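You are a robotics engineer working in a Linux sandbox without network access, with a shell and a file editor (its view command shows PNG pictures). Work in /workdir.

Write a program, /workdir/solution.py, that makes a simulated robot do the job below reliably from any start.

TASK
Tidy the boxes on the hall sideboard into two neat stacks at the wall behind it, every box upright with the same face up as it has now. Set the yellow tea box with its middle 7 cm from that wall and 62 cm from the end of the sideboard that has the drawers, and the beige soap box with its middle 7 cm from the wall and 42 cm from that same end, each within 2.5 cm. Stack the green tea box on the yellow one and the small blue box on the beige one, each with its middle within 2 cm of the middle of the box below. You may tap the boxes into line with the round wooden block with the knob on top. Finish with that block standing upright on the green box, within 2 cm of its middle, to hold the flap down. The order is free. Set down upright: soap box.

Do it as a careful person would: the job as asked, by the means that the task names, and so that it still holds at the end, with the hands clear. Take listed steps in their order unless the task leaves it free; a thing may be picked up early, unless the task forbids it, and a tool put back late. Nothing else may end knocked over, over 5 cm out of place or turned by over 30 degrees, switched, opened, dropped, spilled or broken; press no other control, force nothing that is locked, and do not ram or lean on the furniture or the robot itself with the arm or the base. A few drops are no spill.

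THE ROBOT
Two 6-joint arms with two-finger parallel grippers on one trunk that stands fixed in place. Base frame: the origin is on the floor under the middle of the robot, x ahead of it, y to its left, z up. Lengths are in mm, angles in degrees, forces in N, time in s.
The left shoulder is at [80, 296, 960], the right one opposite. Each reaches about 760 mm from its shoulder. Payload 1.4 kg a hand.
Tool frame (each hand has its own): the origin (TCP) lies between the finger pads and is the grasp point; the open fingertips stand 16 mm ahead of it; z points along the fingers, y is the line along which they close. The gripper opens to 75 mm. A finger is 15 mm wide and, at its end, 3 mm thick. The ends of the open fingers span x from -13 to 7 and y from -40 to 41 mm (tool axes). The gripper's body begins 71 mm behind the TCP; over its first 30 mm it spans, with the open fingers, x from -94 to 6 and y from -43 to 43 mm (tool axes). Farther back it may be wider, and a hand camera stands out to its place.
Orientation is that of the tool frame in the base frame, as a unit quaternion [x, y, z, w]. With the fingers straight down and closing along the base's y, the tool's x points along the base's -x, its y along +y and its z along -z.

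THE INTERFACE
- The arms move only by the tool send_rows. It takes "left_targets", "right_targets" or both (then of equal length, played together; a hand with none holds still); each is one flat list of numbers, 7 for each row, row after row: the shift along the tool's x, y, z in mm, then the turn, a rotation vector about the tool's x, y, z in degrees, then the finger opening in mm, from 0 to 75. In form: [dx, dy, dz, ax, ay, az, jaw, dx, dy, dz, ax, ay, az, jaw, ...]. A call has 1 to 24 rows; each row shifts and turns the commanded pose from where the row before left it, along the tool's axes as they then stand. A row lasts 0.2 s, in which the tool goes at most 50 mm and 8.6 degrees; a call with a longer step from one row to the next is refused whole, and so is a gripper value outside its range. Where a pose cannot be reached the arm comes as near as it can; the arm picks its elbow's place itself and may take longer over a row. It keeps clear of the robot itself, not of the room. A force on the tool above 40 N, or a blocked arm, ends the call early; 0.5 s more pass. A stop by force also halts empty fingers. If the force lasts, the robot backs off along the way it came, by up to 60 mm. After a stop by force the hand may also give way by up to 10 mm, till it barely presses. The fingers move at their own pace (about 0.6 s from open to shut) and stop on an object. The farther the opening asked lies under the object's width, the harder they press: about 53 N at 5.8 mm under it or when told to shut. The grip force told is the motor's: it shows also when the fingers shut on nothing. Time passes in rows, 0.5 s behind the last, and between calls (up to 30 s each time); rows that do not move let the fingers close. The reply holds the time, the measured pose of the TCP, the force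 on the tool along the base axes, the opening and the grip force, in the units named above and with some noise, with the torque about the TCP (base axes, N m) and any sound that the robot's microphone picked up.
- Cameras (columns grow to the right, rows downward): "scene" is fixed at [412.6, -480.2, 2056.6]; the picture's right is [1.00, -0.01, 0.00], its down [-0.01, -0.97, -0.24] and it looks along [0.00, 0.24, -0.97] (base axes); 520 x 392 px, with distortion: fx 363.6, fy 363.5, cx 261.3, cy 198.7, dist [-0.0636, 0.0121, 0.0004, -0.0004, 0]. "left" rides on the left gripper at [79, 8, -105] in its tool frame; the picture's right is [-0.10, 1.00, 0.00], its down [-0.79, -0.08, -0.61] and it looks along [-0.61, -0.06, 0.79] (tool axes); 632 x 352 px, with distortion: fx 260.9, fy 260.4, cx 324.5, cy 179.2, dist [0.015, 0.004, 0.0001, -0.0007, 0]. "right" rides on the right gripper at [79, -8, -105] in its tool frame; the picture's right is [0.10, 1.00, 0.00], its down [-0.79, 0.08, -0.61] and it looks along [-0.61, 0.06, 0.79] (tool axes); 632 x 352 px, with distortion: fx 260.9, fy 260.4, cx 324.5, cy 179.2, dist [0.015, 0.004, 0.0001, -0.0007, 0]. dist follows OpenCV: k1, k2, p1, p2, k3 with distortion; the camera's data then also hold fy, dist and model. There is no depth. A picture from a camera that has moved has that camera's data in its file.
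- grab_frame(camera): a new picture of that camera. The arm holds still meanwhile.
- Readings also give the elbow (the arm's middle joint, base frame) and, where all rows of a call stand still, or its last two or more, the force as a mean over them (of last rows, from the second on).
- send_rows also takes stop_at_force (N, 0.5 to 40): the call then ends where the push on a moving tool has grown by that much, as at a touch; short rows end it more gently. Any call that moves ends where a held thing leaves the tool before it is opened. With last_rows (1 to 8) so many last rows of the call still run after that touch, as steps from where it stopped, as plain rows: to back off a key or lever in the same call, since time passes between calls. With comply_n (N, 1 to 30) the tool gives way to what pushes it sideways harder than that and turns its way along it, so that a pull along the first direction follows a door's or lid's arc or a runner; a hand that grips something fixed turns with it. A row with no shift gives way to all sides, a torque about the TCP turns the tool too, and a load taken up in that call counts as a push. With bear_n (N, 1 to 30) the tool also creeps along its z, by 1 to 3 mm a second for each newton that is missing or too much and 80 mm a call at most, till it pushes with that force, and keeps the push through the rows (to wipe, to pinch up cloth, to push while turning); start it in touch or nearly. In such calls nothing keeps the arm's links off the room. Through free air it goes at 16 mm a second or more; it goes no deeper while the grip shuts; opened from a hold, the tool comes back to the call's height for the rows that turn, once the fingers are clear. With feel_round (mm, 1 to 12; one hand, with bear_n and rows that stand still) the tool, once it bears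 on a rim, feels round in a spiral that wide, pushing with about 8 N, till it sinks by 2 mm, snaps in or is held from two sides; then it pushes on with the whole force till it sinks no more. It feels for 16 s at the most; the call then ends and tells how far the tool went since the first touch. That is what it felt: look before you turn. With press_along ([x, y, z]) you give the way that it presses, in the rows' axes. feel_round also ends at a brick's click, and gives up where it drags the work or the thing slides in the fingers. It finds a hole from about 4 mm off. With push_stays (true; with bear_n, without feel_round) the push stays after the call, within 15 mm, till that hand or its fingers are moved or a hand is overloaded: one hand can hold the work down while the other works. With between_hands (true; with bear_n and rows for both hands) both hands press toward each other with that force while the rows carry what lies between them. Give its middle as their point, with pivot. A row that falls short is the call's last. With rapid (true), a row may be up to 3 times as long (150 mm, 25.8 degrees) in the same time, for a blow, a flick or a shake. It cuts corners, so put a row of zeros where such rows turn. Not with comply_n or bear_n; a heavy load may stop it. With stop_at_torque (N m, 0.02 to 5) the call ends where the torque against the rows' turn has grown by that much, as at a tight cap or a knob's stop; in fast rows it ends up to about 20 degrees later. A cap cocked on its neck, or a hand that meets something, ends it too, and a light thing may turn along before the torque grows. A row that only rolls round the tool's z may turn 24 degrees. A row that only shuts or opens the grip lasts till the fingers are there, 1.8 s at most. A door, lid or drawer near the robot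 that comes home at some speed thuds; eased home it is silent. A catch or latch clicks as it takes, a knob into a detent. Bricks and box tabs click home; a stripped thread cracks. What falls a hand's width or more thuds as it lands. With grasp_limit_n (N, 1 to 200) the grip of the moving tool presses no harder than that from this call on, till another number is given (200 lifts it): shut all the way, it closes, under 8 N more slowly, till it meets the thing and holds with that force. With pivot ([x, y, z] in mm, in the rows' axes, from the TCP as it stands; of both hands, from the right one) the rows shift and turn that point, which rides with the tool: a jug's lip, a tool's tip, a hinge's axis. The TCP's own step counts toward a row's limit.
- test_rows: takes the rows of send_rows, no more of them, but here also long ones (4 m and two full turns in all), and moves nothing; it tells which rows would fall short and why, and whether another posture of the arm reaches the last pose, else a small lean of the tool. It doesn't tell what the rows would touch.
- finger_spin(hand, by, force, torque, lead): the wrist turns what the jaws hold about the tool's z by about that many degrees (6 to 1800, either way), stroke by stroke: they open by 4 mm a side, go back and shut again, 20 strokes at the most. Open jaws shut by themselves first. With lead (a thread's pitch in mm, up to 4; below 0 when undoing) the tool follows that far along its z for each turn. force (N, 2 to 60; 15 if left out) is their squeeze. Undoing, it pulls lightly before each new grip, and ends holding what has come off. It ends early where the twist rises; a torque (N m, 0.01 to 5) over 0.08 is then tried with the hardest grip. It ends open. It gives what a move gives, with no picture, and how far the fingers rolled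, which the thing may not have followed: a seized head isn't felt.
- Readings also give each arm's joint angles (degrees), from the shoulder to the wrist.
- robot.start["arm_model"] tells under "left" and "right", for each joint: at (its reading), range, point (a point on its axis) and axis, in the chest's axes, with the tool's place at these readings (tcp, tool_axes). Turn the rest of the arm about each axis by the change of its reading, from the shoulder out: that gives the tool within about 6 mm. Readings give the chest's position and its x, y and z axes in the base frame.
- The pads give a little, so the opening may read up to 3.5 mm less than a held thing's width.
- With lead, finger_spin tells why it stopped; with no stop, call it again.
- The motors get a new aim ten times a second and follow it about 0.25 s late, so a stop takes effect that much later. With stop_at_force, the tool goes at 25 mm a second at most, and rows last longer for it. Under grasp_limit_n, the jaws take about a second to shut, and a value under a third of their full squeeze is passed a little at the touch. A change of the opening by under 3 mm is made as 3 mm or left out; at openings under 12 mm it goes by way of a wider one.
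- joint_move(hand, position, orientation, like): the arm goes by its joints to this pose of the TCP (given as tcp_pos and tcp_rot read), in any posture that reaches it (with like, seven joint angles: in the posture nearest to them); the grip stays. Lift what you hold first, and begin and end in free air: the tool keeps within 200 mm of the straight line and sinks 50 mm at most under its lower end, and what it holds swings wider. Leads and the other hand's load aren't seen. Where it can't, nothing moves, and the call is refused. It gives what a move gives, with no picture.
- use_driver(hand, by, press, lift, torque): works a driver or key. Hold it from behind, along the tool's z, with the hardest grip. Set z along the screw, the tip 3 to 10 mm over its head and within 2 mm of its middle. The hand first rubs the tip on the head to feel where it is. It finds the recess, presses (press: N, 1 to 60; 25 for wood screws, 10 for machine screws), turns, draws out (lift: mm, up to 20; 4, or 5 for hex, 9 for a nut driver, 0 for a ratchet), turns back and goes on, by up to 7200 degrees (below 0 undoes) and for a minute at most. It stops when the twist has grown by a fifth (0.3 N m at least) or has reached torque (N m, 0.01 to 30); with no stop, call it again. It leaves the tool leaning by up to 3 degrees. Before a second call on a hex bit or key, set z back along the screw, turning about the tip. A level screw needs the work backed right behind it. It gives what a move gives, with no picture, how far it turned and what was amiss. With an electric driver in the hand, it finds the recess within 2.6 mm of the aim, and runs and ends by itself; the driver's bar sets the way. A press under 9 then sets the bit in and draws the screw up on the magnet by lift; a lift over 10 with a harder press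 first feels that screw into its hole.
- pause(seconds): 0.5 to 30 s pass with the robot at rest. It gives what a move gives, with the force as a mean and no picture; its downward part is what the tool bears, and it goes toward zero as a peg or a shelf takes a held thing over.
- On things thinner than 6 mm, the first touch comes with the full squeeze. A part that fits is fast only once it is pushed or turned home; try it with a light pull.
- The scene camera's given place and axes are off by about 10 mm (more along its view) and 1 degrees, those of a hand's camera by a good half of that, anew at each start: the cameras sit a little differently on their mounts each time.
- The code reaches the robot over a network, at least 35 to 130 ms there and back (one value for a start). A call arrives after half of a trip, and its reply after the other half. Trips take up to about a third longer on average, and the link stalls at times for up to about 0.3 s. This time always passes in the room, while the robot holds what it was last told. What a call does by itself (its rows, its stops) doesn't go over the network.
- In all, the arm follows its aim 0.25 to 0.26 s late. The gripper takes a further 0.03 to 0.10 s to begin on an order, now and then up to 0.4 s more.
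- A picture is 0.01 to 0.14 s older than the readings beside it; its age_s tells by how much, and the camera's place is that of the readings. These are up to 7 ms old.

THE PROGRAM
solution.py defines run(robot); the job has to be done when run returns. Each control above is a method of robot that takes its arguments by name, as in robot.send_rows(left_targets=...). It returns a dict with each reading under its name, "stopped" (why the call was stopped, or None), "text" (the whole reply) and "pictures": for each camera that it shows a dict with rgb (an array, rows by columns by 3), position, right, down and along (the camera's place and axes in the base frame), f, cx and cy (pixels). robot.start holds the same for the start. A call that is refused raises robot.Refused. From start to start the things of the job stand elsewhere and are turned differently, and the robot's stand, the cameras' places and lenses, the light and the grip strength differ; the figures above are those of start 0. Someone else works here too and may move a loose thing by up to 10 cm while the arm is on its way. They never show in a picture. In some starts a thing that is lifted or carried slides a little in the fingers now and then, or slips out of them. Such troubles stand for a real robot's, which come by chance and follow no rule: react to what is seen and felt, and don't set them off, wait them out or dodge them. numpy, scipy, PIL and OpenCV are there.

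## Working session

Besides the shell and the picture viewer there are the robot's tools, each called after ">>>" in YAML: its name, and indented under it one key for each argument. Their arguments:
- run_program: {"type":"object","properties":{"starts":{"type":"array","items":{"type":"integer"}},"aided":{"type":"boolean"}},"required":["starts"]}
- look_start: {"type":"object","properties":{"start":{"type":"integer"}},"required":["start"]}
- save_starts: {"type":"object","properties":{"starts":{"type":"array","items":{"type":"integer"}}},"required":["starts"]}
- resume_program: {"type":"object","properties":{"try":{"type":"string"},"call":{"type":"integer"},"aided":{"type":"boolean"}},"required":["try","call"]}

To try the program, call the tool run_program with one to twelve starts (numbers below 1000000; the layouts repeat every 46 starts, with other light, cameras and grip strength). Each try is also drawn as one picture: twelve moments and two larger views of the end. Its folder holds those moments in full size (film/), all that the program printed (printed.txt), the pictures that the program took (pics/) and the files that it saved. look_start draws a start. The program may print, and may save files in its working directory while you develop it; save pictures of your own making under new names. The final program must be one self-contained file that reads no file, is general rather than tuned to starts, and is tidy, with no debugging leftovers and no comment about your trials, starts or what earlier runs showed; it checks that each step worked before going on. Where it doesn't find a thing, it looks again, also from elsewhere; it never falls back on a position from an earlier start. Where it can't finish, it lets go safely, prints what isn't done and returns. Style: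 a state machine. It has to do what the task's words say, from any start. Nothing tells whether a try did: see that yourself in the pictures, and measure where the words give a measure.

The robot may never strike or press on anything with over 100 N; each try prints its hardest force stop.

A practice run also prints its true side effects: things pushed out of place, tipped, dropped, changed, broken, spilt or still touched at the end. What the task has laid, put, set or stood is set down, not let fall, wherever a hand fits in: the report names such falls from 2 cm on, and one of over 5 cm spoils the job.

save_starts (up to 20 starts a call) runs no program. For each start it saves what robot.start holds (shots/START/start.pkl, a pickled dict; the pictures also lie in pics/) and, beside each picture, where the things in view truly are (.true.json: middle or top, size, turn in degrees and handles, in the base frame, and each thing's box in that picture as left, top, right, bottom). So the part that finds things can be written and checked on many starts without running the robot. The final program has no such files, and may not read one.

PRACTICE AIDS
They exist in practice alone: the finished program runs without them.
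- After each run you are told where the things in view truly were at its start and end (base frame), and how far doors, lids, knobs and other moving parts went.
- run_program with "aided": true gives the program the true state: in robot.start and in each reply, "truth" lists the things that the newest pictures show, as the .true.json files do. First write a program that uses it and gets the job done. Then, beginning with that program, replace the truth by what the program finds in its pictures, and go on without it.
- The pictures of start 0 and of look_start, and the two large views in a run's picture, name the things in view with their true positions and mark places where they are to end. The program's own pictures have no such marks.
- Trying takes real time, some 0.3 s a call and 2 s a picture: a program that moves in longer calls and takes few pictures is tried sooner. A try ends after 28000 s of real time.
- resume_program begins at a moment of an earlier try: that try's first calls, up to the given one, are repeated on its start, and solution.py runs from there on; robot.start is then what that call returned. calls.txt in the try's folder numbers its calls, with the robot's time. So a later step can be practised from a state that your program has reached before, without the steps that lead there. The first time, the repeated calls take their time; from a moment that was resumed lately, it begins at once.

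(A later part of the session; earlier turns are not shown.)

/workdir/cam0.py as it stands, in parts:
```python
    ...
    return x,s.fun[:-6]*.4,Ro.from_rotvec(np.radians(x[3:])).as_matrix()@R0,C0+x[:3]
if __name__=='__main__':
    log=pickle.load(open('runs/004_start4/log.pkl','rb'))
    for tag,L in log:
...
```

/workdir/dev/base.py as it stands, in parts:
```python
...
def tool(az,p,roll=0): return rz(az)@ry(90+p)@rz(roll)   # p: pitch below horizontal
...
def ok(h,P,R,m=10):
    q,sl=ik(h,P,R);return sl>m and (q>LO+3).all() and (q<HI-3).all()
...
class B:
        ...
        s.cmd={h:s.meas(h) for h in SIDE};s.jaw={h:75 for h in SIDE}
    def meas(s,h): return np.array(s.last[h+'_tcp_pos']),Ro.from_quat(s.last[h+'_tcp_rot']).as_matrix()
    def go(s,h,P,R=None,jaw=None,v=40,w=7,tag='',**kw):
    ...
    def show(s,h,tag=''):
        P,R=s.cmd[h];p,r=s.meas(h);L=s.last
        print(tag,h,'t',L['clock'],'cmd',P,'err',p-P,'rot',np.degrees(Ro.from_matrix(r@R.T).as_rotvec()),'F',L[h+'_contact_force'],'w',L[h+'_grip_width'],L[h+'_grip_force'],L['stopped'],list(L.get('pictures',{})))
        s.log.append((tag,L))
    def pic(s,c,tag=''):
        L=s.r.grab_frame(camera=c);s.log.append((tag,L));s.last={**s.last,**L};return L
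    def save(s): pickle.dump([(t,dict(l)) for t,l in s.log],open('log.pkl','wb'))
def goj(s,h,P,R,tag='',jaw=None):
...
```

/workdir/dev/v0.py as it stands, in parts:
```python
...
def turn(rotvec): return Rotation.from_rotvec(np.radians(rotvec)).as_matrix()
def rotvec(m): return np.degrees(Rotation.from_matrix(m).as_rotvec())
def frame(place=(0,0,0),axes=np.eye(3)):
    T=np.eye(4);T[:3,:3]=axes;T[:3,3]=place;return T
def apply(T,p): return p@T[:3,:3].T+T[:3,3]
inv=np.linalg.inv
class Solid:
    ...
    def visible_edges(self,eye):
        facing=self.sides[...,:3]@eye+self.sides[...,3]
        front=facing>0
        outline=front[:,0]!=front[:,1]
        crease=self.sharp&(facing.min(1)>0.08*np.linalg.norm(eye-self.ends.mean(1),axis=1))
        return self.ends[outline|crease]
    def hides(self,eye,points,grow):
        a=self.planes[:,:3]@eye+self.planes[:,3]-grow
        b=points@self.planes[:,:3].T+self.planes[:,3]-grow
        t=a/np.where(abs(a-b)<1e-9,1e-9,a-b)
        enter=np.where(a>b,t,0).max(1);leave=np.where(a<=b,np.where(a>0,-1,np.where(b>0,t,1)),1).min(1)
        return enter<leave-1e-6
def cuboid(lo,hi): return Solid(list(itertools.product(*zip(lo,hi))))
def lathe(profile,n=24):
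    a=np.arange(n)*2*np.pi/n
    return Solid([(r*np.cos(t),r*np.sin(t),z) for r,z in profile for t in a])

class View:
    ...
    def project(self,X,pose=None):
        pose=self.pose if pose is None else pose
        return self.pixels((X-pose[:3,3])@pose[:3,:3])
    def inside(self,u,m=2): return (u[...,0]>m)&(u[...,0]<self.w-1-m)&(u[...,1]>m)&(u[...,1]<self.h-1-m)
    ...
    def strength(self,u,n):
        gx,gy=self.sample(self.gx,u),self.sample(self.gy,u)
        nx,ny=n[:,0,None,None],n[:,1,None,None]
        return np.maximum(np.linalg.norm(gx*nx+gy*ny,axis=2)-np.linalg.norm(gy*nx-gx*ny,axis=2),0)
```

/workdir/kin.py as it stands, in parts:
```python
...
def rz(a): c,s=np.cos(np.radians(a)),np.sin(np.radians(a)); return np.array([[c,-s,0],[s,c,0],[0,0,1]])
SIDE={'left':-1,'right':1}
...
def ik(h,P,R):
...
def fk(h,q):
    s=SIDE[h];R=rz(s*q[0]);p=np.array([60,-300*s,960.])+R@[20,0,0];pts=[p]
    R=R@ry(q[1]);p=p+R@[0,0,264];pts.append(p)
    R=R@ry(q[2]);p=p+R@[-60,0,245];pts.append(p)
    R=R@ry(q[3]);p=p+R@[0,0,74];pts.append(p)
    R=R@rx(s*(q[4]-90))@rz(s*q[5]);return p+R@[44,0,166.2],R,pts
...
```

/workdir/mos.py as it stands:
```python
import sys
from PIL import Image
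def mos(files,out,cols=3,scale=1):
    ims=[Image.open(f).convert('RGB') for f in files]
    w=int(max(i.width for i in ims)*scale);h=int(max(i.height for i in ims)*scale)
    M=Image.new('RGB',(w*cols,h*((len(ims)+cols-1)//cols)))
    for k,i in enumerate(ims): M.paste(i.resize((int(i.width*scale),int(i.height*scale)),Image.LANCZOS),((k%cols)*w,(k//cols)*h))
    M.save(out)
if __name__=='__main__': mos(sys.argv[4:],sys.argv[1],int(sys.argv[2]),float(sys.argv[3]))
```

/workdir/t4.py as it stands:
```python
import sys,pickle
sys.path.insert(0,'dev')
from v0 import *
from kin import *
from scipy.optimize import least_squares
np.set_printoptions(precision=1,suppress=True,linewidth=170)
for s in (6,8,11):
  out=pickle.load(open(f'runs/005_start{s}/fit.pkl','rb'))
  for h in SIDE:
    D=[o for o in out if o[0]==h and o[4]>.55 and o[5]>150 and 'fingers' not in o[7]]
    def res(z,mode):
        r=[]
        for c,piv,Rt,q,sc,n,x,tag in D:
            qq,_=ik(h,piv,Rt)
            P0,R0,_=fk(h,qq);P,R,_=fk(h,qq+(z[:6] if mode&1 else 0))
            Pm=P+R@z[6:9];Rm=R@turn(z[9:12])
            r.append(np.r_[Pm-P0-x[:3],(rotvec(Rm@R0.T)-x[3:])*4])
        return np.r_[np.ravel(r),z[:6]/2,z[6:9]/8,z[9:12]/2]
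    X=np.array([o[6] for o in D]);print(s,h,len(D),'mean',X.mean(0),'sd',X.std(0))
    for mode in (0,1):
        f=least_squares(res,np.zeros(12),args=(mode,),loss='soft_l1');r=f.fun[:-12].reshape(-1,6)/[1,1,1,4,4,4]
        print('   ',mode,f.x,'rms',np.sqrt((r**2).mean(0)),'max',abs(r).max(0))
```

```bash
cd /workdir; python3 t3.py runs/005_start8 | sed -n 9,24p | cut -c1-130; python3 t3.py runs/005_start6 | sed -n 23,40p | cut -c1-130; cd runs/005_start8/pics; python3 ../../../mos.py /workdir/pics/a.png 3 1 $(ls *_left.png | sed -n '2,5p;6,13p')
```

```text
l [ 374.    25.9 1062.4] [ 46.8  10.1  80.2  54.8 111.2  27.1] sc 0.17 n 429 [ 1.2 -2.5 -3.1  0.7  1.4  0.9] tool [ 0.7 -2.1  3.5]
l [ 451.8   -3.6 1059.4] [37.3 32.4 48.4 64.1 87.8 -3. ] sc 0.34 n 420 [-2.3  0.2  6.4 -1.4  1.6  1.3] tool [-2.2 -1.4 -6.3] [ 1. 
l [ 460.9  223.  1059.2] [ 15.9  21.9  60.9  77.5 113.2  47.3] sc 0.21 n 285 [ 2.3  2.4  1.5  1.5  1.5 -0.7] tool [-3.6  0.7  0.4]
l [ 383.9  263.5 1046.3] [  5.8 -10.4 103.5  50.9  88.   -2.8] sc 0.21 n 308 [ 1.8  0.2  0.9  1.7  0.1 -0.7] tool [-1.9  0.4  0.3]
l [ 458.2   -3.6 1054. ] [37.5 26.4 61.4 52.2 90.9  1.4] sc 0.17 n 330 [ 0.3 -3.3  1.2 -0.7 -2.   0.6] tool [-2.4 -2.5  0.5] [-0.9
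l [ 435.4   32.  1045.9] [ 28.8  24.3  64.5  61.7  61.7 -39.6] sc 0.35 n 372 [-1.8  2.3  1.6  0.   1.3  2.2] tool [ 1.  -1.2 -3. ]
l [ 429.4   18.4 1044.8] [37.1 23.7 64.4 58.5 89.2 -1. ] sc 0.34 n 457 [-1.7  2.9  2.4  2.2  1.3  0.7] tool [ 1.2  1.2 -3.7] [-1.1
l [ 541.3  197.8 1049. ] [ 17.9  34.8  47.   69.1 117.   39.7] sc 0.27 n 234 [-3.1  2.9 -1.   0.7  0.4 -2.1] tool [ 1.6  4.  -0.1]
l [ 359.8   58.5 1045.3] [ 41.5  -3.6 101.1  39.9  98.7   9.4] sc 0.44 n 572 [-5.9  0.9 -0.4  1.   1.1 -1.3] tool [ 4.4 -2.  -3.5]
l [ 343.4   42.6 1063.6] [ 45.5   8.8  78.3  64.1 103.6  23.8] sc 0.34 n 559 [-2.1  0.2 -4.2  0.5  1.  -2.1] tool [ 4.  -0.5  2.5]
l [ 499.8  221.9 1073.6] [11.2 12.7 76.  50.2 94.1  4.4] sc 0.26 n 219 [ 2.8 -1.   0.  -0.5  1.6 -0.7] tool [-2.2 -0.8  1.9] [0.9 
l [ 436.9   23.3 1071.3] [ 31.2  26.5  55.1  66.3  67.8 -31.4] sc 0.38 n 387 [-2.  -0.7  0.9 -0.6  1.3  2.3] tool [-0.5 -2.1 -0.8]
l [ 359.    92.3 1045.1] [ 31.9  -4.6 100.   46.2  80.7 -11.3] sc 0.46 n 531 [-4.5  0.2 -3.3  2.1  1.6  0.2] tool [ 4.6 -3.1  0.5]
l [ 450.1  281.1 1069.7] [ -0.1  19.6  60.9  79.5  74.1 -38.1] sc 0.39 n 494 [-6.8  3.9  3.8  0.1  4.5  0.3] tool [ 5.3 -1.4 -6.7]
r [ 383.4 -221.1 1061.2] [15.2 -8.5 98.6 53.7 94.8  6.8] sc 0.74 n 410 [-16.    1.4  -4.4  -1.6  -0.    2.5] tool [15.2  3.3 -5.8]
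r [ 406.2   -6.8 1066.3] [42.5 17.2 70.5 54.6 99.6 12.9] sc 0.50 n 367 [-1.9 -5.4 -5.5 -2.1  0.4  2.6] tool [ 6.7 -4.1  1.7] [-0.3
r [ 417.1 -270.5 1082.2] [ -1.2  11.1  69.7  79.7  66.  -49.9] sc 0.65 n 480 [-5.4 -6.7  6.  -1.6 -4.9  2.6] tool [ 4.3  0.2 -9.5]
r [ 451.8 -152.8 1074.6] [ 30.3  25.7  54.2  83.6 127.8  64.6] sc 0.63 n 183 [-5.3  0.4  0.  -1.2 -2.2  2.6] tool [ 3.3 -3.1 -2.9]
r [ 471.6 -175.6 1083.7] [ 20.2  20.2  59.7  69.2 104.2  21.6] sc 0.67 n 188 [-2.5  8.5  8.6 -1.8 -2.6  2.9] tool [-2.   8.1 -9. ]
r [ 469.  -238.1 1047.9] [ -0.4  26.7  57.8  84.4  53.5 -72.6] sc 0.70 n 440 [-1.4 -6.8  4.5 -1.1 -5.1  2.8] tool [ 2.7 -0.4 -7.8]
r [ 452.3 -252.8 1057.9] [ -2.7  19.   67.   78.5  54.1 -64.6] sc 0.83 n 431 [-4.4 -8.2  5.8 -1.6 -5.7  2.8] tool [  3.6   0.8 -10
r [ 386.  -136.1 1042.4] [ 29.4  15.2  72.5  77.8 107.2  49.2] sc 0.77 n 386 [-11.   11.8   7.3  -0.9  -2.9   3. ] tool [ 10.7   6
r [ 469.9 -169.1 1079.3] [ 27.8  24.5  56.2  77.5 128.8  57.1] sc 0.62 n 144 [ 1.3  1.1  0.3 -1.5 -1.7  2.4] tool [-0.5  1.7  0. ]
r [ 459.2 -224.7 1076. ] [  3.2  20.3  60.7  78.1  60.2 -52. ] sc 0.79 n 454 [-5.1 -6.4  6.8 -1.4 -5.5  2.7] tool [  2.5   1.4 -10
r [ 439.5 -256.4 1071.7] [ -2.7  13.3  71.5  74.8  56.4 -56. ] sc 0.80 n 454 [-6.8 -8.1  6.3 -1.9 -5.7  2.5] tool [  4.2   1.7 -11
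r [ 412.9 -137.8 1062.3] [ 32.2  16.4  68.7  76.5 119.9  57. ] sc 0.90 n 278 [-12.6  13.4   6.6  -1.2  -2.4   2.6] tool [ 10.7   5
r [ 364.4 -121.4 1074.9] [30.5 10.3 71.6 75.5 90.1 -0.3] sc 0.77 n 623 [-11.    5.2   7.9  -0.5  -4.5   3. ] tool [ 3.3 10.  -9.9]
r [ 441.9 -165.2 1084.9] [ 22.1  24.8  49.8  84.1 104.8  33.5] sc 0.54 n 220 [ 0.7 11.5  5.3 -1.8 -2.6  2.4] tool [-0.4 11.4 -5.7]
r [ 447.8 -169.4 1073.6] [ 20.7  26.2  50.1  83.3 102.8  30.6] sc 0.75 n 237 [-4.5 10.8  8.  -1.7 -2.8  2.8] tool [  2.9   9.6 -10
r [ 413.6 -178.5 1060.7] [ 21.4   9.3  77.5  66.8 100.5  19.7] sc 0.85 n 365 [-11.6   6.9   7.9  -1.6  -3.7   2.5] tool [  6.5   6
```

View /workdir/pics/a.png

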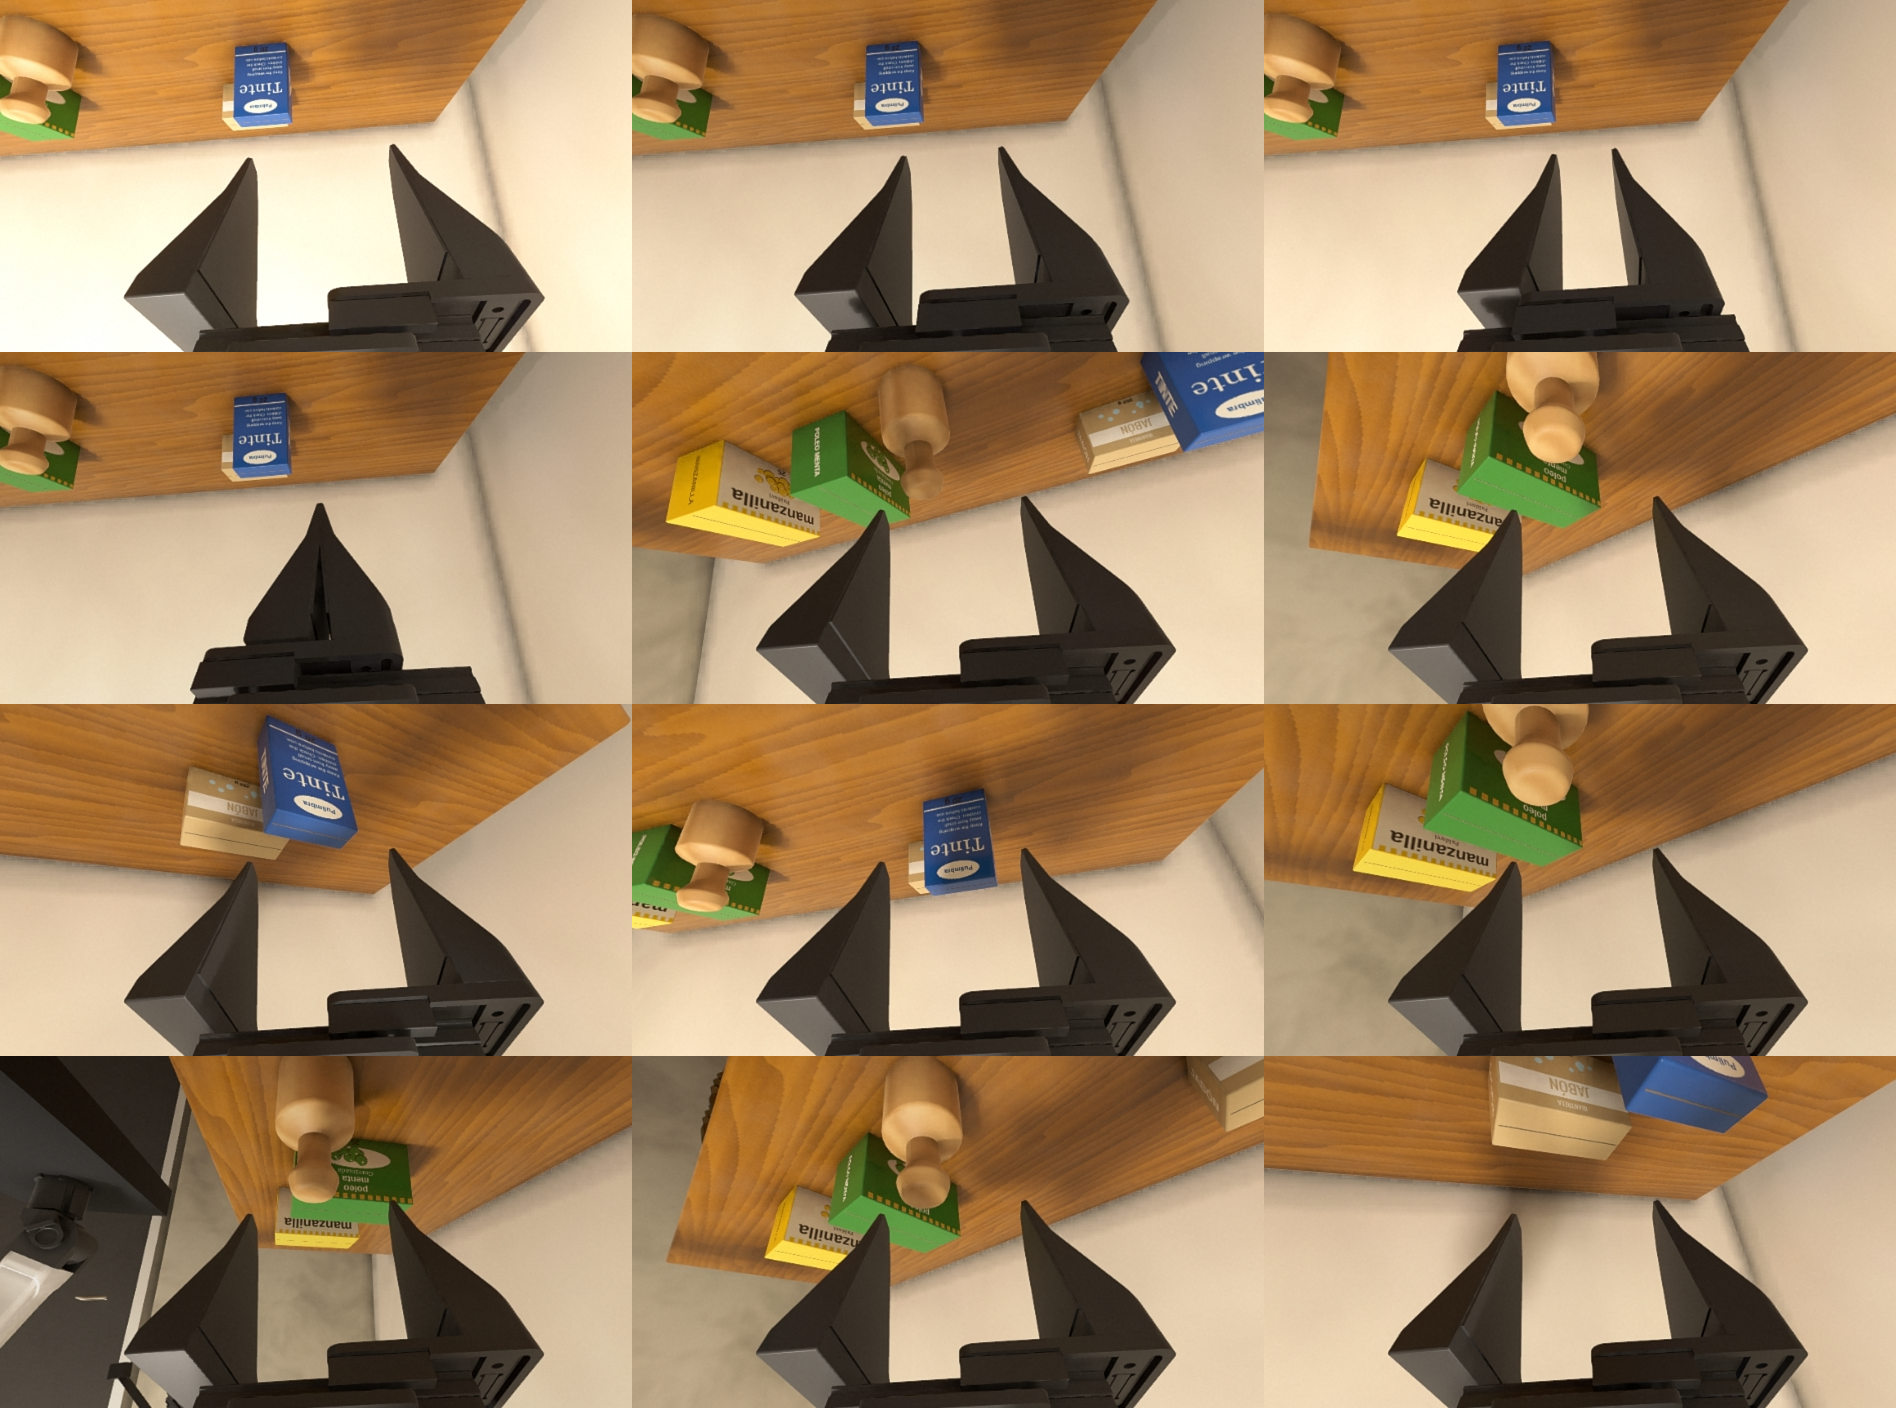

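```bash
cd /workdir; cat > dev/v1.py <<'E'
from v0 import *
class Body:
    def __init__(self,solids,pose,spread=None,name=''):
        self.solids,self.pose,self.name=solids,pose,name
        self.spread=np.zeros((6,0)) if spread is None else spread
def nudge(pose,twist):
    return frame(pose[:3,3]+twist[:3],turn(twist[3:])@pose[:3,:3])
def outline(view,cam,bodies,screens,step):
    eye=cam[:3,3];P=[];D=[];O=[]
    for k,b in enumerate(bodies):
        e=apply(b.pose,np.vstack([s.visible_edges(apply(inv(b.pose),eye)) for s in b.solids]))
        d=e[:,1]-e[:,0];L=np.linalg.norm(d,axis=1)
        n=L*view.pic['f']/np.maximum(np.linalg.norm(e.mean(1)-eye,axis=1),100)/step
        c=np.r_[0,np.cumsum(n)];t=np.arange(.5,c[-1]);i=np.searchsorted(c,t)-1
        P.append(e[i,0]+d[i]*((t-c[i])/n[i])[:,None]);D.append(d[i]/L[i,None]);O.append(np.full(len(t),k))
    P,D,O=np.vstack(P),np.vstack(D),np.concatenate(O)
    u=view.project(P,cam);keep=view.inside(u)&((P-eye)@cam[:3,2]>30)
    P,D,O,u=P[keep],D[keep],O[keep],u[keep];keep=np.ones(len(P),bool)
    for k,b in enumerate(bodies+screens):
        T=inv(b.pose)
        for s in b.solids: keep&=~s.hides(apply(T,eye),apply(T,P),-.5 if k<len(bodies) else 1.5)
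    P,D,O,u=P[keep],D[keep],O[keep],u[keep]
    G=np.stack([view.project(P+e*.1,cam)-u for e in np.eye(3)],-1)*10
    t=np.einsum('nij,nj->ni',G,D);t/=np.linalg.norm(t,axis=1)[:,None]+1e-9
    def block(o): return np.concatenate([G,np.radians(np.cross((P-o)[:,None],G))],-1)
    return P,O,u,np.c_[-t[:,1],t[:,0]],block
def gaps(view):
    if not hasattr(view,'_gaps'):
        gx,gy=view.gx,view.gy;a=(gx*gx).sum(2);b=(gy*gy).sum(2);c=(gx*gy).sum(2)
        ang=.5*np.arctan2(2*c,a-b);mag=np.sqrt(np.hypot(a-b,2*c))
        E=cv2.Canny((mag*np.cos(ang)*2000).astype(np.int16),(mag*np.sin(ang)*2000).astype(np.int16),40,80,L2gradient=True)>0
        view._gaps=np.stack([cv2.distanceTransform((~(E&(abs(np.cos(ang-k*np.pi/12))>np.cos(np.radians(15))))).astype(np.uint8),cv2.DIST_L2,3) for k in range(12)])
    return view._gaps
def align(view,cam,bodies,screens=(),tries=6,step=5,rng=np.random.default_rng(0)):
    screens=list(screens);movers=[cam]+bodies;cut=np.cumsum([0]+[m.spread.shape[1] for m in movers])
    def state(z): return [Body(m.solids,nudge(m.pose,m.spread@z[a:b]),name=m.name) for m,a,b in zip(movers,cut,cut[1:])]
    def linear(z,step):
        c,*bs=state(z);P,O,u,n,block=outline(view,c.pose,bs,screens,step)
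        J=np.concatenate([-block(c.pose[:3,3])@cam.spread]+[block(b.pose[:3,3])@m.spread*(O==k)[:,None,None] for k,(b,m) in enumerate(zip(bs,bodies)) ],-1)
        return O,u,n,J
    O,u,n,J=linear(np.zeros(cut[-1]),step*2)
    if len(u)<6: return None
    G=gaps(view);k=np.round(np.arctan2(n[:,1],n[:,0])*12/np.pi).astype(int)%12
    wt=1/np.sqrt(np.bincount(O)[O]+10.);wt/=wt.sum()
    Jf=J.reshape(-1,cut[-1]);A=Jf.T@Jf/len(u);reach=np.sqrt(np.trace(A))
    Z=rng.normal(size=(4000,cut[-1]))*1.2;Z[0]=0
    ev,V=np.linalg.eigh(A)
    for s in np.geomspace(np.clip(reach/3,2.5,12),2,5):
        U=np.round(u+(Z@Jf.T).reshape(len(Z),-1,2)).astype(int);vis=view.inside(U,0)
        d=G[k,np.clip(U[...,1],0,view.h-1),np.clip(U[...,0],0,view.w-1)]
        sc=np.where(vis,np.exp(-d/s),.25)@wt-.002*(Z**2).sum(1)
        order=np.argsort(-sc)[:600];Y=Z[order]@V*np.sqrt(np.maximum(ev,0));best=[];free=np.ones(len(order),bool)
        while free.any() and len(best)<40:
            i=free.argmax();best.append(order[i]);free&=np.linalg.norm(Y-Y[i],axis=1)>s
        seeds=Z[best];jit=np.minimum(s*.7/np.sqrt(np.maximum(ev,1e-9)),.6)
        Z=np.vstack([seeds,np.repeat(seeds,60,0)+rng.normal(size=(len(seeds)*60,cut[-1]))*jit@V.T])
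    found=None
    for z in seeds[:tries]:
        for r in (8,5,3,2,2):
            O,u,n,J=linear(z,step)
            if len(u)<6: break
            J=np.einsum('ni,nij->nj',n,J)
            o=np.arange(-r-1,r+2);S=view.strength(u[:,None]+n[:,None]*o[None,:,None],n)
            q=np.minimum(S[:,1:-1],.08)*((S[:,1:-1]>=S[:,:-2])&(S[:,1:-1]>S[:,2:]))*np.exp(-.5*(o[1:-1]/r)**2);i=q.argmax(1)+1;j=np.arange(len(u))
            a,b,c=S[j,i-1],S[j,i],S[j,i+1];d=o[i]+np.clip(.5*(a-c)/np.minimum(a-2*b+c,-1e-9),-.5,.5);w0=np.clip((b-.012)/.03,0,1)*(q.max(1)>0)
            dz=0*z
            for it in range(6):
                w=w0/(1+((d-J@dz)/(r*.4))**2)**2/(r/2)**2
                H=J.T@(w[:,None]*J)+np.eye(len(z));dz=np.linalg.solve(H,J.T@(w*d)-z)
            z=z+dz
        else:
            hit=w0*(abs(d-J@dz)<1.1);sc=hit.sum()/(len(u)+20)-.002*z@z
            if found is None or sc>found[0]: found=(sc,z,state(z),np.linalg.inv(H),np.bincount(O,hit,len(bodies)),np.bincount(O,None,len(bodies)))
    return found
def draw(v,cam,bodies,screens=(),scale=1):
    im=cv2.resize(v.pic['rgb'],None,fx=scale,fy=scale,interpolation=cv2.INTER_CUBIC);u=outline(v,cam,bodies,list(screens),4/scale)[2]
    u=np.round((u+.5)*scale-.5).astype(int);im[u[:,1],u[:,0]]=(255,0,255);return im
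E
cat > t3.py <<'E'
import sys,pickle,json
sys.path.insert(0,'dev')
from v1 import *
from kin import *
from PIL import Image
np.set_printoptions(precision=1,suppress=True,linewidth=170)
PUSH=[lathe([(29,0),(29,55)]),lathe([(12,55),(12,85)]),lathe([(12,84),(16,88),(17,94),(15,99),(9,102)])]
def bodies(truth,usep=False):
    B=[]
    for t in truth:
        n=t['name'][:4]
        if n in('camo','mint','laun','dye '):
            s=np.array(t['size']);B.append(Body([cuboid([-s[0]/2,-s[1]/2,0],[s[0]/2,s[1]/2,s[2]])],frame([*t['centre'][:2],t['foot_top_z'][0]],rz(t['yaw']))))
        if n=='grat' and usep: B.append(Body(PUSH,frame([*t['centre'][:2],t['foot_top_z'][0]])))
    dr=[t for t in truth if 'drawer' in t['name']][0]['centre'];wall,end=dr[0]+285,dr[1]+260
    B.append(Body([cuboid([-420,-1120,-.1],[-2,0,0])],frame([wall,end,890])))
    return B
def analyse(path):
    log=pickle.load(open(path,'rb'));B=bodies(log[0][1]['truth']);last=None;out=[]
    for tag,L in log[1:]:
        if 'clock' in L: last=L
        for c,p in L.get('pictures',{}).items():
            if c=='scene': continue
            v=View(p);piv=np.array(last[c+'_tcp_pos']);Rt=Rotation.from_quat(last[c+'_tcp_rot']).as_matrix()
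            f=align(v,Body([],v.pose,np.diag([11,11,11,3.,3,3])),B)
            if f is None: continue
            sc,z,st,_,hit,n=f;T=st[0].pose@inv(v.pose);x=np.r_[apply(T,piv)-piv,rotvec(T[:3,:3])]
            q=np.array(last[c+'_joint angles'])[[0,1,3,4,5,6]]
            print(f'{sc:.2f}',end=' ');out.append((c,piv,Rt,q,sc,n.sum(),x,tag,st[0].pose,p))
    pickle.dump(out,open(path.replace('log.pkl','fit.pkl'),'wb'));print()
if __name__=='__main__':
    for a in sys.argv[1:]: analyse(a+'/log.pkl')
E
time python3 t3.py runs/005_start{6,8,11}; sed -i 's/for c,piv,Rt,q,sc,n,x,tag in D/for c,piv,Rt,q,sc,n,x,tag,*_ in D/; s/for mode in (0,1)/for mode in (1,)/' t4.py; python3 t4.py
```

```text
0.82 0.82 0.82 0.82 0.84 0.85 0.84 0.84 0.86 0.87 0.84 0.79 0.79 0.83 0.72 0.83 0.78 0.86 0.78 0.80 0.84 0.85 0.77 0.89 0.85 0.79 0.82 0.79 0.87 0.78 0.79 0.89 0.77 0.78 0.82 0.86 
0.79 0.76 0.76 0.76 0.81 0.79 0.81 0.80 0.76 0.78 0.82 0.80 0.75 0.65 0.70 0.84 0.70 0.68 0.88 0.80 0.74 0.70 0.76 0.87 0.79 0.79 0.88 0.87 0.83 0.77 0.83 0.75 0.86 0.81 0.82 0.88 
0.78 0.76 0.77 0.76 0.87 0.86 0.86 0.87 0.82 0.81 0.80 0.78 0.79 0.73 0.73 0.87 0.78 0.75 0.73 0.80 0.78 0.76 0.84 0.77 0.88 0.83 0.84 0.85 0.78 0.85 0.85 0.82 0.87 0.87 0.90 0.82 
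6 left 14 mean [-6.9  1.8 -6.6 -2.4  3.2 -0.2] sd [1.3 3.7 3.2 0.8 0.4 0.5]
    1 [-1.7  1.1 -0.2  1.6 -3.3 -0.   2.7 -2.3 -4.   0.4  0.1  0.1] rms [0.7 1.4 1.7 0.1 0.1 0.1] max [1.2 2.9 2.5 0.2 0.2 0.3]
6 right 14 mean [-9.8  4.3  6.9 -1.4 -4.   2.7] sd [3.5 9.5 1.  0.4 1.4 0.2]
    1 [ 1.  -2.2  1.7 -2.8  0.8 -1.4 12.5  2.5 -7.2  0.9 -0.4 -1.6] rms [1.4 1.9 1.2 0.1 0.1 0.2] max [4.  6.7 2.4 0.2 0.1 0.3]
8 left 14 mean [  1.9  13.6 -14.4   4.2   4.8   0.5] sd [4.8 7.  3.3 1.6 1.  0.3]
    1 [ -1.6   2.1   1.4   3.    1.   -0.9 -11.9   1.5  -8.6   0.2  -0.2   0.8] rms [2.4 8.2 2.5 0.2 0.2 0.2] max [ 5.7 17.1  5.2  0.4  0.3  0.3]
8 right 14 mean [-12.1  -1.5  -4.7  -1.2  -0.1   2.7] sd [3.3 9.5 2.6 0.9 1.1 0.1]
    1 [-0.1  0.   1.1 -0.6 -0.5 -1.4 11.7  3.3 -9.8 -0.  -0.4 -1.8] rms [1.  1.2 1.7 0.3 0.1 0.1] max [1.9 2.2 3.4 0.7 0.2 0.3]
11 left 14 mean [-14.7  -1.3   8.   -0.6  -2.4   2.4] sd [2.8 5.9 1.1 0.8 0.6 0.2]
    1 [ 0.5 -1.9  1.7 -2.   1.3  1.4 12.1 -3.4 -9.9 -0.2 -0.4 -1.1] rms [1.  2.2 2.2 0.1 0.1 0.1] max [1.7 4.4 6.5 0.3 0.2 0.2]
11 right 14 mean [-11.3   2.6   0.1  -0.4  -0.8   2.6] sd [1.7 7.5 1.6 0.5 1.  0.2]
    1 [-0.2 -0.3  0.5 -0.5 -0.9 -1.2 10.3  6.  -6.8  0.1 -0.4 -1.7] rms [0.3 1.3 1.1 0.2 0.1 0.1] max [0.7 3.  2.1 0.5 0.2 0.3]
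real	0m16.326s
user	0m30.886s
sys	0m0.503s
```

```bash
cd /workdir; cat > t4.py <<'E'
import sys,pickle
sys.path.insert(0,'dev')
from v0 import *
from kin import *
from scipy.optimize import least_squares
np.set_printoptions(precision=1,suppress=True,linewidth=190)
for s in (6,8,11):
  out=pickle.load(open(f'runs/005_start{s}/fit.pkl','rb'))
  for h in SIDE:
    D=[o for o in out if o[0]==h and o[4]>.55 and o[5]>150 and o[7] not in('fingers0','fingers30','fingers50')]
    def res(z,mode):
        r=[]
        for c,piv,Rt,q,sc,n,x,tag,*_ in D:
            qq,_=ik(h,piv,Rt)
            P0,R0,_=fk(h,qq);P,R,_=fk(h,qq+z[:6]+(z[15:21]*(qq-[0,20,70,60,90,0])/50 if mode&2 else 0))
            Pm=P+R@z[6:9]+(z[12:15] if mode&1 else 0);Rm=R@turn(z[9:12])
            r.append(np.r_[Pm-P0-x[:3],(rotvec(Rm@R0.T)-x[3:])*4])
        return np.r_[np.ravel(r),z[:6]/2,z[6:9]/8,z[9:12]/2,z[12:15]/20,z[15:]/1]
    for mode in (1,3):
        f=least_squares(res,np.zeros(21),args=(mode,),loss='soft_l1');r=f.fun[:-21].reshape(-1,6)/[1,1,1,4,4,4]
        print(s,h[0],f.x[:15 if mode==1 else 21],'\n        rms',np.sqrt((r**2).mean(0)),'max',abs(r).max(0))
E
python3 t4.py
```

```text
6 l [-1.8  0.   0.5  2.1 -3.3 -0.1  4.9 -2.3 -3.6  0.5 -0.   0.2  7.1 -2.4 -1.2] 
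        rms [0.5 0.8 1.  0.1 0.1 0.1] max [1.3 1.5 2.  0.3 0.2 0.3]
6 l [-1.7 -0.1  0.2  2.6 -3.4 -0.   5.9 -2.2 -2.   0.4 -0.   0.1  8.3 -1.6 -1.3  0.1  0.3  0.2 -0.1  0.1  0. ] 
        rms [0.5 0.8 1.  0.1 0.1 0.1] max [1.1 1.5 1.9 0.3 0.1 0.4]
6 r [  0.4   0.1  -0.9  -2.5   0.8  -1.7   6.5   1.2 -10.6   0.5  -0.4  -1.8 -12.7   2.1  -4.7] 
        rms [0.6 1.  0.6 0.1 0.1 0.2] max [1.2 1.7 1.2 0.2 0.1 0.3]
6 r [  0.3   0.   -1.   -2.    0.8  -1.7   6.2   1.2  -9.2   0.6  -0.6  -1.8 -12.    2.2  -4.4   0.3   0.2   0.1  -0.2  -0.2   0.2] 
        rms [0.5 1.  0.6 0.1 0.1 0.2] max [1.4 1.6 1.1 0.2 0.1 0.3]
8 l [ -0.2  -0.   -1.2   8.    0.8  -0.3   3.5   1.3  -3.1  -0.7  -0.4   0.2  27.6  -5.1 -10.6] 
        rms [1.1 0.7 1.  0.2 0.1 0.2] max [2.3 2.1 1.9 0.4 0.2 0.4]
8 l [-0.2 -0.3 -0.7  7.8  0.9 -0.3  3.   1.3 -2.7 -0.7 -0.5  0.2 27.6 -5.8 -9.7  0.  -0.1 -0.3 -0.3 -0.3 -0.1] 
        rms [1.1 0.7 1.  0.2 0.1 0.2] max [2.2 2.1 1.8 0.4 0.2 0.3]
8 r [ -0.4  -0.1  -0.1   0.8  -0.5  -1.6  11.2   2.9 -12.9  -0.2  -0.4  -1.9   2.7   3.4  -8.6] 
        rms [0.5 0.8 1.7 0.3 0.1 0.1] max [1.5 1.6 3.6 0.7 0.3 0.3]
8 r [ -0.4  -0.3   0.5   0.8  -0.5  -1.5  11.1   3.1 -10.9  -0.2  -0.8  -1.9   3.6   3.   -5.2   0.    0.6   0.   -0.7  -0.5   0.1] 
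        rms [0.5 0.7 1.5 0.2 0.1 0.1] max [1.1 1.6 3.2 0.6 0.3 0.2]
11 l [ -0.    0.3  -0.7  -1.8   1.2   1.2   5.   -3.3 -14.6  -0.   -0.3  -1.  -12.8  -1.   -5.4] 
        rms [0.8 1.2 0.7 0.1 0.1 0.1] max [1.6 4.  1.3 0.1 0.2 0.3]
11 l [  0.2   0.1  -0.9  -1.2   1.2   1.3   6.5  -3.3 -10.6  -0.1  -0.6  -1.1 -11.2   0.4  -2.9   0.    0.6   0.3  -0.3  -0.5   0. ] 
        rms [0.6 1.2 0.5 0.1 0.1 0.1] max [1.2 4.  0.9 0.2 0.2 0.2]
11 r [-0.2  0.4 -0.4 -0.3 -0.9 -1.3  8.4  5.7 -7.9  0.1 -0.5 -1.7 -3.7 -0.5 -1.8] 
        rms [0.4 1.1 1.  0.3 0.1 0.1] max [0.7 2.5 2.1 0.5 0.2 0.3]
11 r [-0.2  0.5 -0.5 -0.1 -0.9 -1.2  8.8  5.8 -7.2  0.1 -0.4 -1.7 -3.8 -0.8 -1.4 -0.   0.1  0.1 -0.3  0.  -0. ] 
        rms [0.4 1.1 1.  0.3 0.1 0.1] max [0.9 2.5 2.1 0.5 0.2 0.3]
```

```bash
cd /workdir; cat > t5.py <<'E'
from t3 import *
log=pickle.load(open('runs/005_start8/log.pkl','rb'));tr=log[0][1]['truth']
out=pickle.load(open('runs/005_start8/fit.pkl','rb'))
c=[t for t in tr if t['name'][:4]=='grat'][0]['centre']
P=Body([lathe([(27,0),(29,2),(29,50),(26,55),(22,56)]),lathe([(12.5,56),(12.5,84)]),lathe([(12.5,82),(16,87),(17,93),(15,99),(10,102)])],frame([c[0],c[1],890]))
ims=[]
for o in out:
    v=View(o[9]);u=v.project(np.array([c[0],c[1],945.]),o[8])
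    if 80<u[0]<550 and 40<u[1]<250 and len(ims)<8:
        im=np.pad(draw(v,o[8],[P],scale=3),((300,300),(300,300),(0,0)));a,b=(u*3).astype(int)+300;ims.append(im[b-260:b+260,a-200:a+200])
while len(ims)%4: ims.append(ims[0]*0)
Image.fromarray(np.vstack([np.hstack(ims[i:i+4]) for i in range(0,len(ims),4)])).save('pics/a.png')
E
python3 t5.py
```

```text
(no output)
```

View /workdir/pics/a.png

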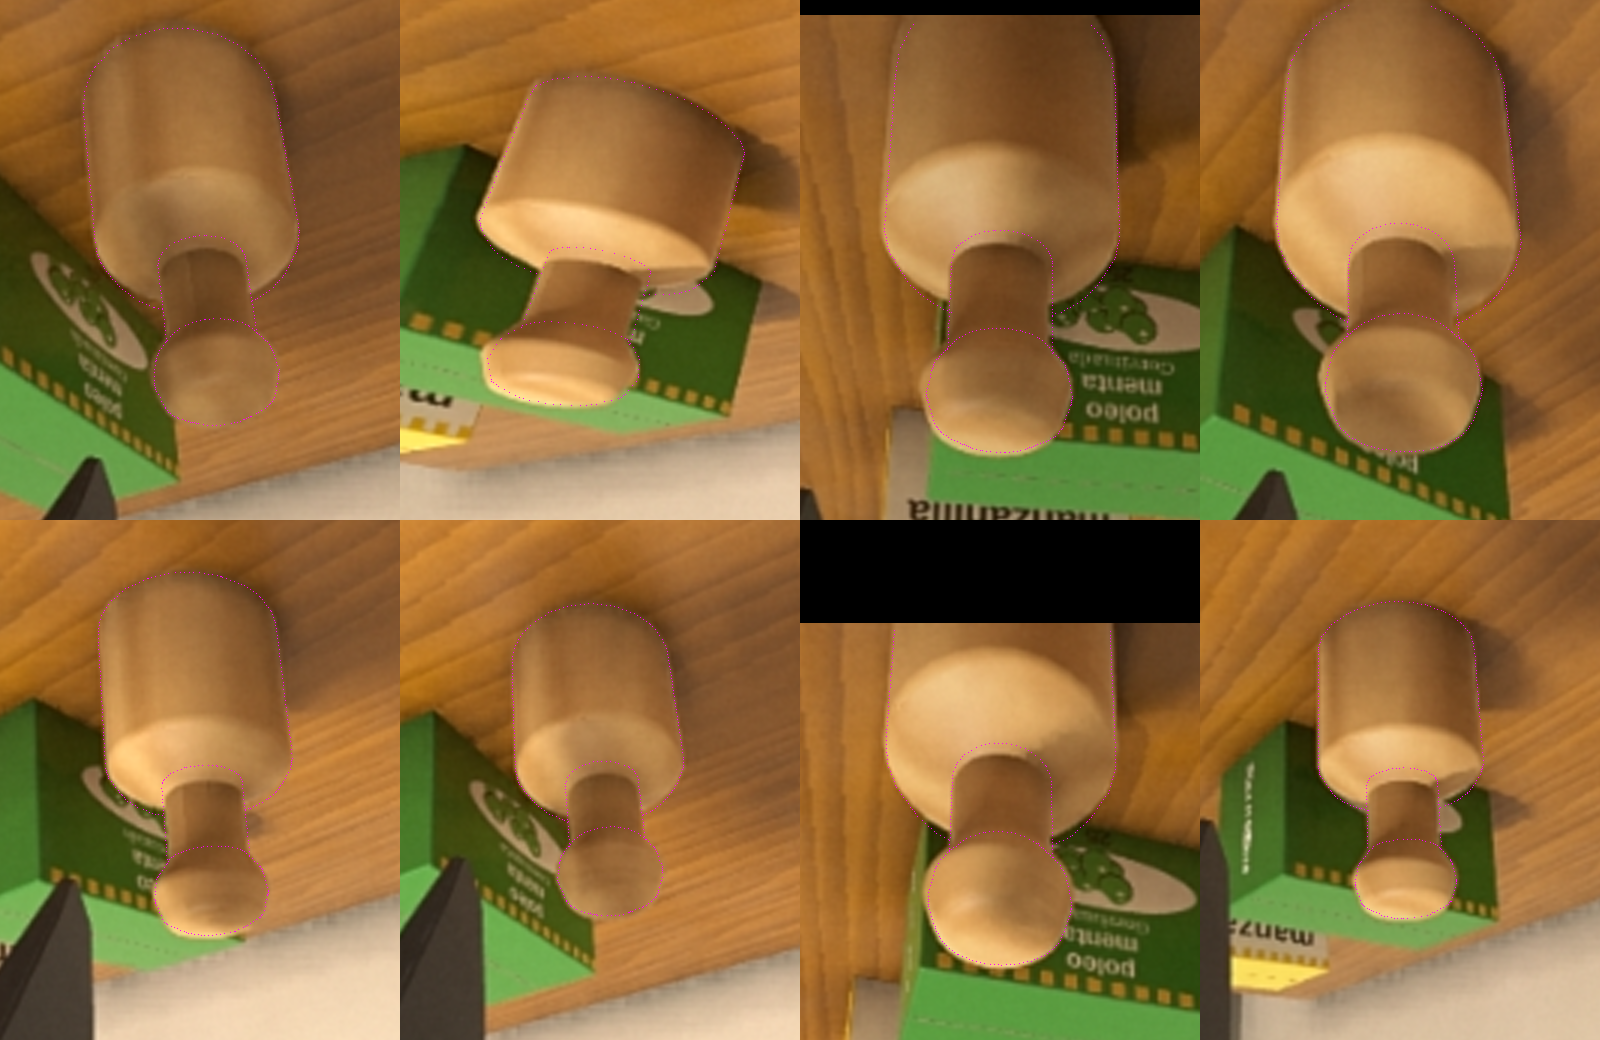

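```bash
cd /workdir; cat dev/base.py > solution.py; cat >> solution.py <<'E'
import sys
def run(robot):
    so=sys.stdout;sys.stdout=open('out.txt','w')
    b=B(robot)
    home={h:(np.array([330,-330*SIDE[h],1130.]),tool(0,45)) for h in SIDE}
    for h in SIDE:
        P,R=b.cmd[h];b.go(h,[P[0],P[1],max(P[2],1000)]);b.goj(h,*home[h])
    b.goj('right',[470,-130,1100],tool(0,10))
    for P,az,p in (([380,120,1230],-90,55),([380,60,1230],-90,70),([420,130,1130],-85,30)):
        print(ik('left',np.array(P,float),tool(az,p)))
        if ok('left',np.array(P,float),tool(az,p),5): b.goj('left',P,tool(az,p));b.pic('left','side')
    b.goj('left',[380,150,1230],tool(-80,55))
    b.goj('right',[450,-80,1080],tool(0,10,90));b.pic('left','top')
    b.go('right',b.cmd['right'][0],jaw=30);b.go('right',b.cmd['right'][0]);b.pic('left','top30')
    b.goj('right',[450,-80,1080],tool(0,10,-80),jaw=75);b.pic('left','under')
    b.goj('left',*home['left']);b.goj('right',[520,-100,1100],tool(0,30))
    for P,p in (([640,-60,1030],30),([650,-60,1010],30),([680,-60,1114],14),([650,-60,1030],25)):
        print(ik('right',np.array(P,float),tool(0,p)))
        b.go('right',np.array(P)+[0,0,20],tool(0,p),v=25);b.go('right',P,v=8)
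        for d in ([0,0,0],[0,0,-4],[0,0,-4],[0,0,4],[0,4,0],[-4,0,0]): b.go('right',b.cmd['right'][0]+d,tag=str(d))
        b.go('right',[560,-60,1100],v=25)
    b.goj('right',*home['right'])
    b.save();sys.stdout.close();sys.stdout=so
E
```

```text
(no output)
```

>>> run_program:
  starts: [11]
  aided: true

```text
start 11: the program ran to its end; ended at 68 s after 54 calls; force stops 0; side effects: none; picture: runs/006_start11/film.png
truly, at the start (base frame, mm): camomile box middle [480.0, -201.0, 926.0], turned -180.0 degrees; hall sideboard top [530.0, 0.0, 890.0], turned -180.0 degrees; mint tea box middle [477.0, -90.0, 926.0], turned -180.0 degrees; laundry soap bar middle [584.0, 179.0, 920.0], turned -90.0 degrees; dye box middle [475.0, 264.0, 940.0], turned -90.0 degrees; grater pusher middle [548.0, 15.0, 941.0], turned 117.0 degrees; hall bulb drawer middle [465.0, 300.0, 731.0], slid to 0.0 (shut 0.0, open 210.0); moth paper box middle [423.0, -259.0, 560.0], turned -92.0 degrees; moth paper box middle [482.0, -254.0, 560.0], turned -91.0 degrees; hall linen drawer middle [465.0, 300.0, 498.0], slid to 0.0 (shut 0.0, open 210.0); hall cupboard left door middle [356.0, -102.0, 482.0], turned to 0.0 degrees (shut 0.0, open 105.0); hall cupboard right door middle [356.0, -402.0, 482.0], turned to 0.0 degrees (shut 0.0, open 105.0)
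truly, at the end (base frame, mm): camomile box middle [480.0, -201.0, 926.0], turned -180.0 degrees; hall sideboard top [530.0, 0.0, 890.0], turned -180.0 degrees; mint tea box middle [477.0, -90.0, 926.0], turned -180.0 degrees; laundry soap bar middle [584.0, 179.0, 920.0], turned -90.0 degrees; dye box middle [475.0, 264.0, 940.0], turned -90.0 degrees; grater pusher middle [548.0, 15.0, 941.0], turned 117.0 degrees; hall light switch middle [250.0, -719.0, 1150.0], turned to 8.0 degrees (shut -8.0, open 8.0)
truly, parts that move: hall bulb drawer slides from 0 (shut) to 210 (open) mm: 0 at the start, 0 to 0 on the way, 0 at the end; hall linen drawer slides from 0 (shut) to 210 (open) mm: 0 at the start, 0 to 0 on the way, 0 at the end; hall cupboard left door turns from 0 (shut) to 105 (open) degrees: 0 at the start, 0 to 0 on the way, 0 at the end; hall cupboard right door turns from 0 (shut) to 105 (open) degrees: 0 at the start, 0 to 0 on the way, 0 at the end; hall light switch turns from -8 (shut) to 8 (open) degrees: 8 at the start, 8 to 8 on the way, 8 at the end
```

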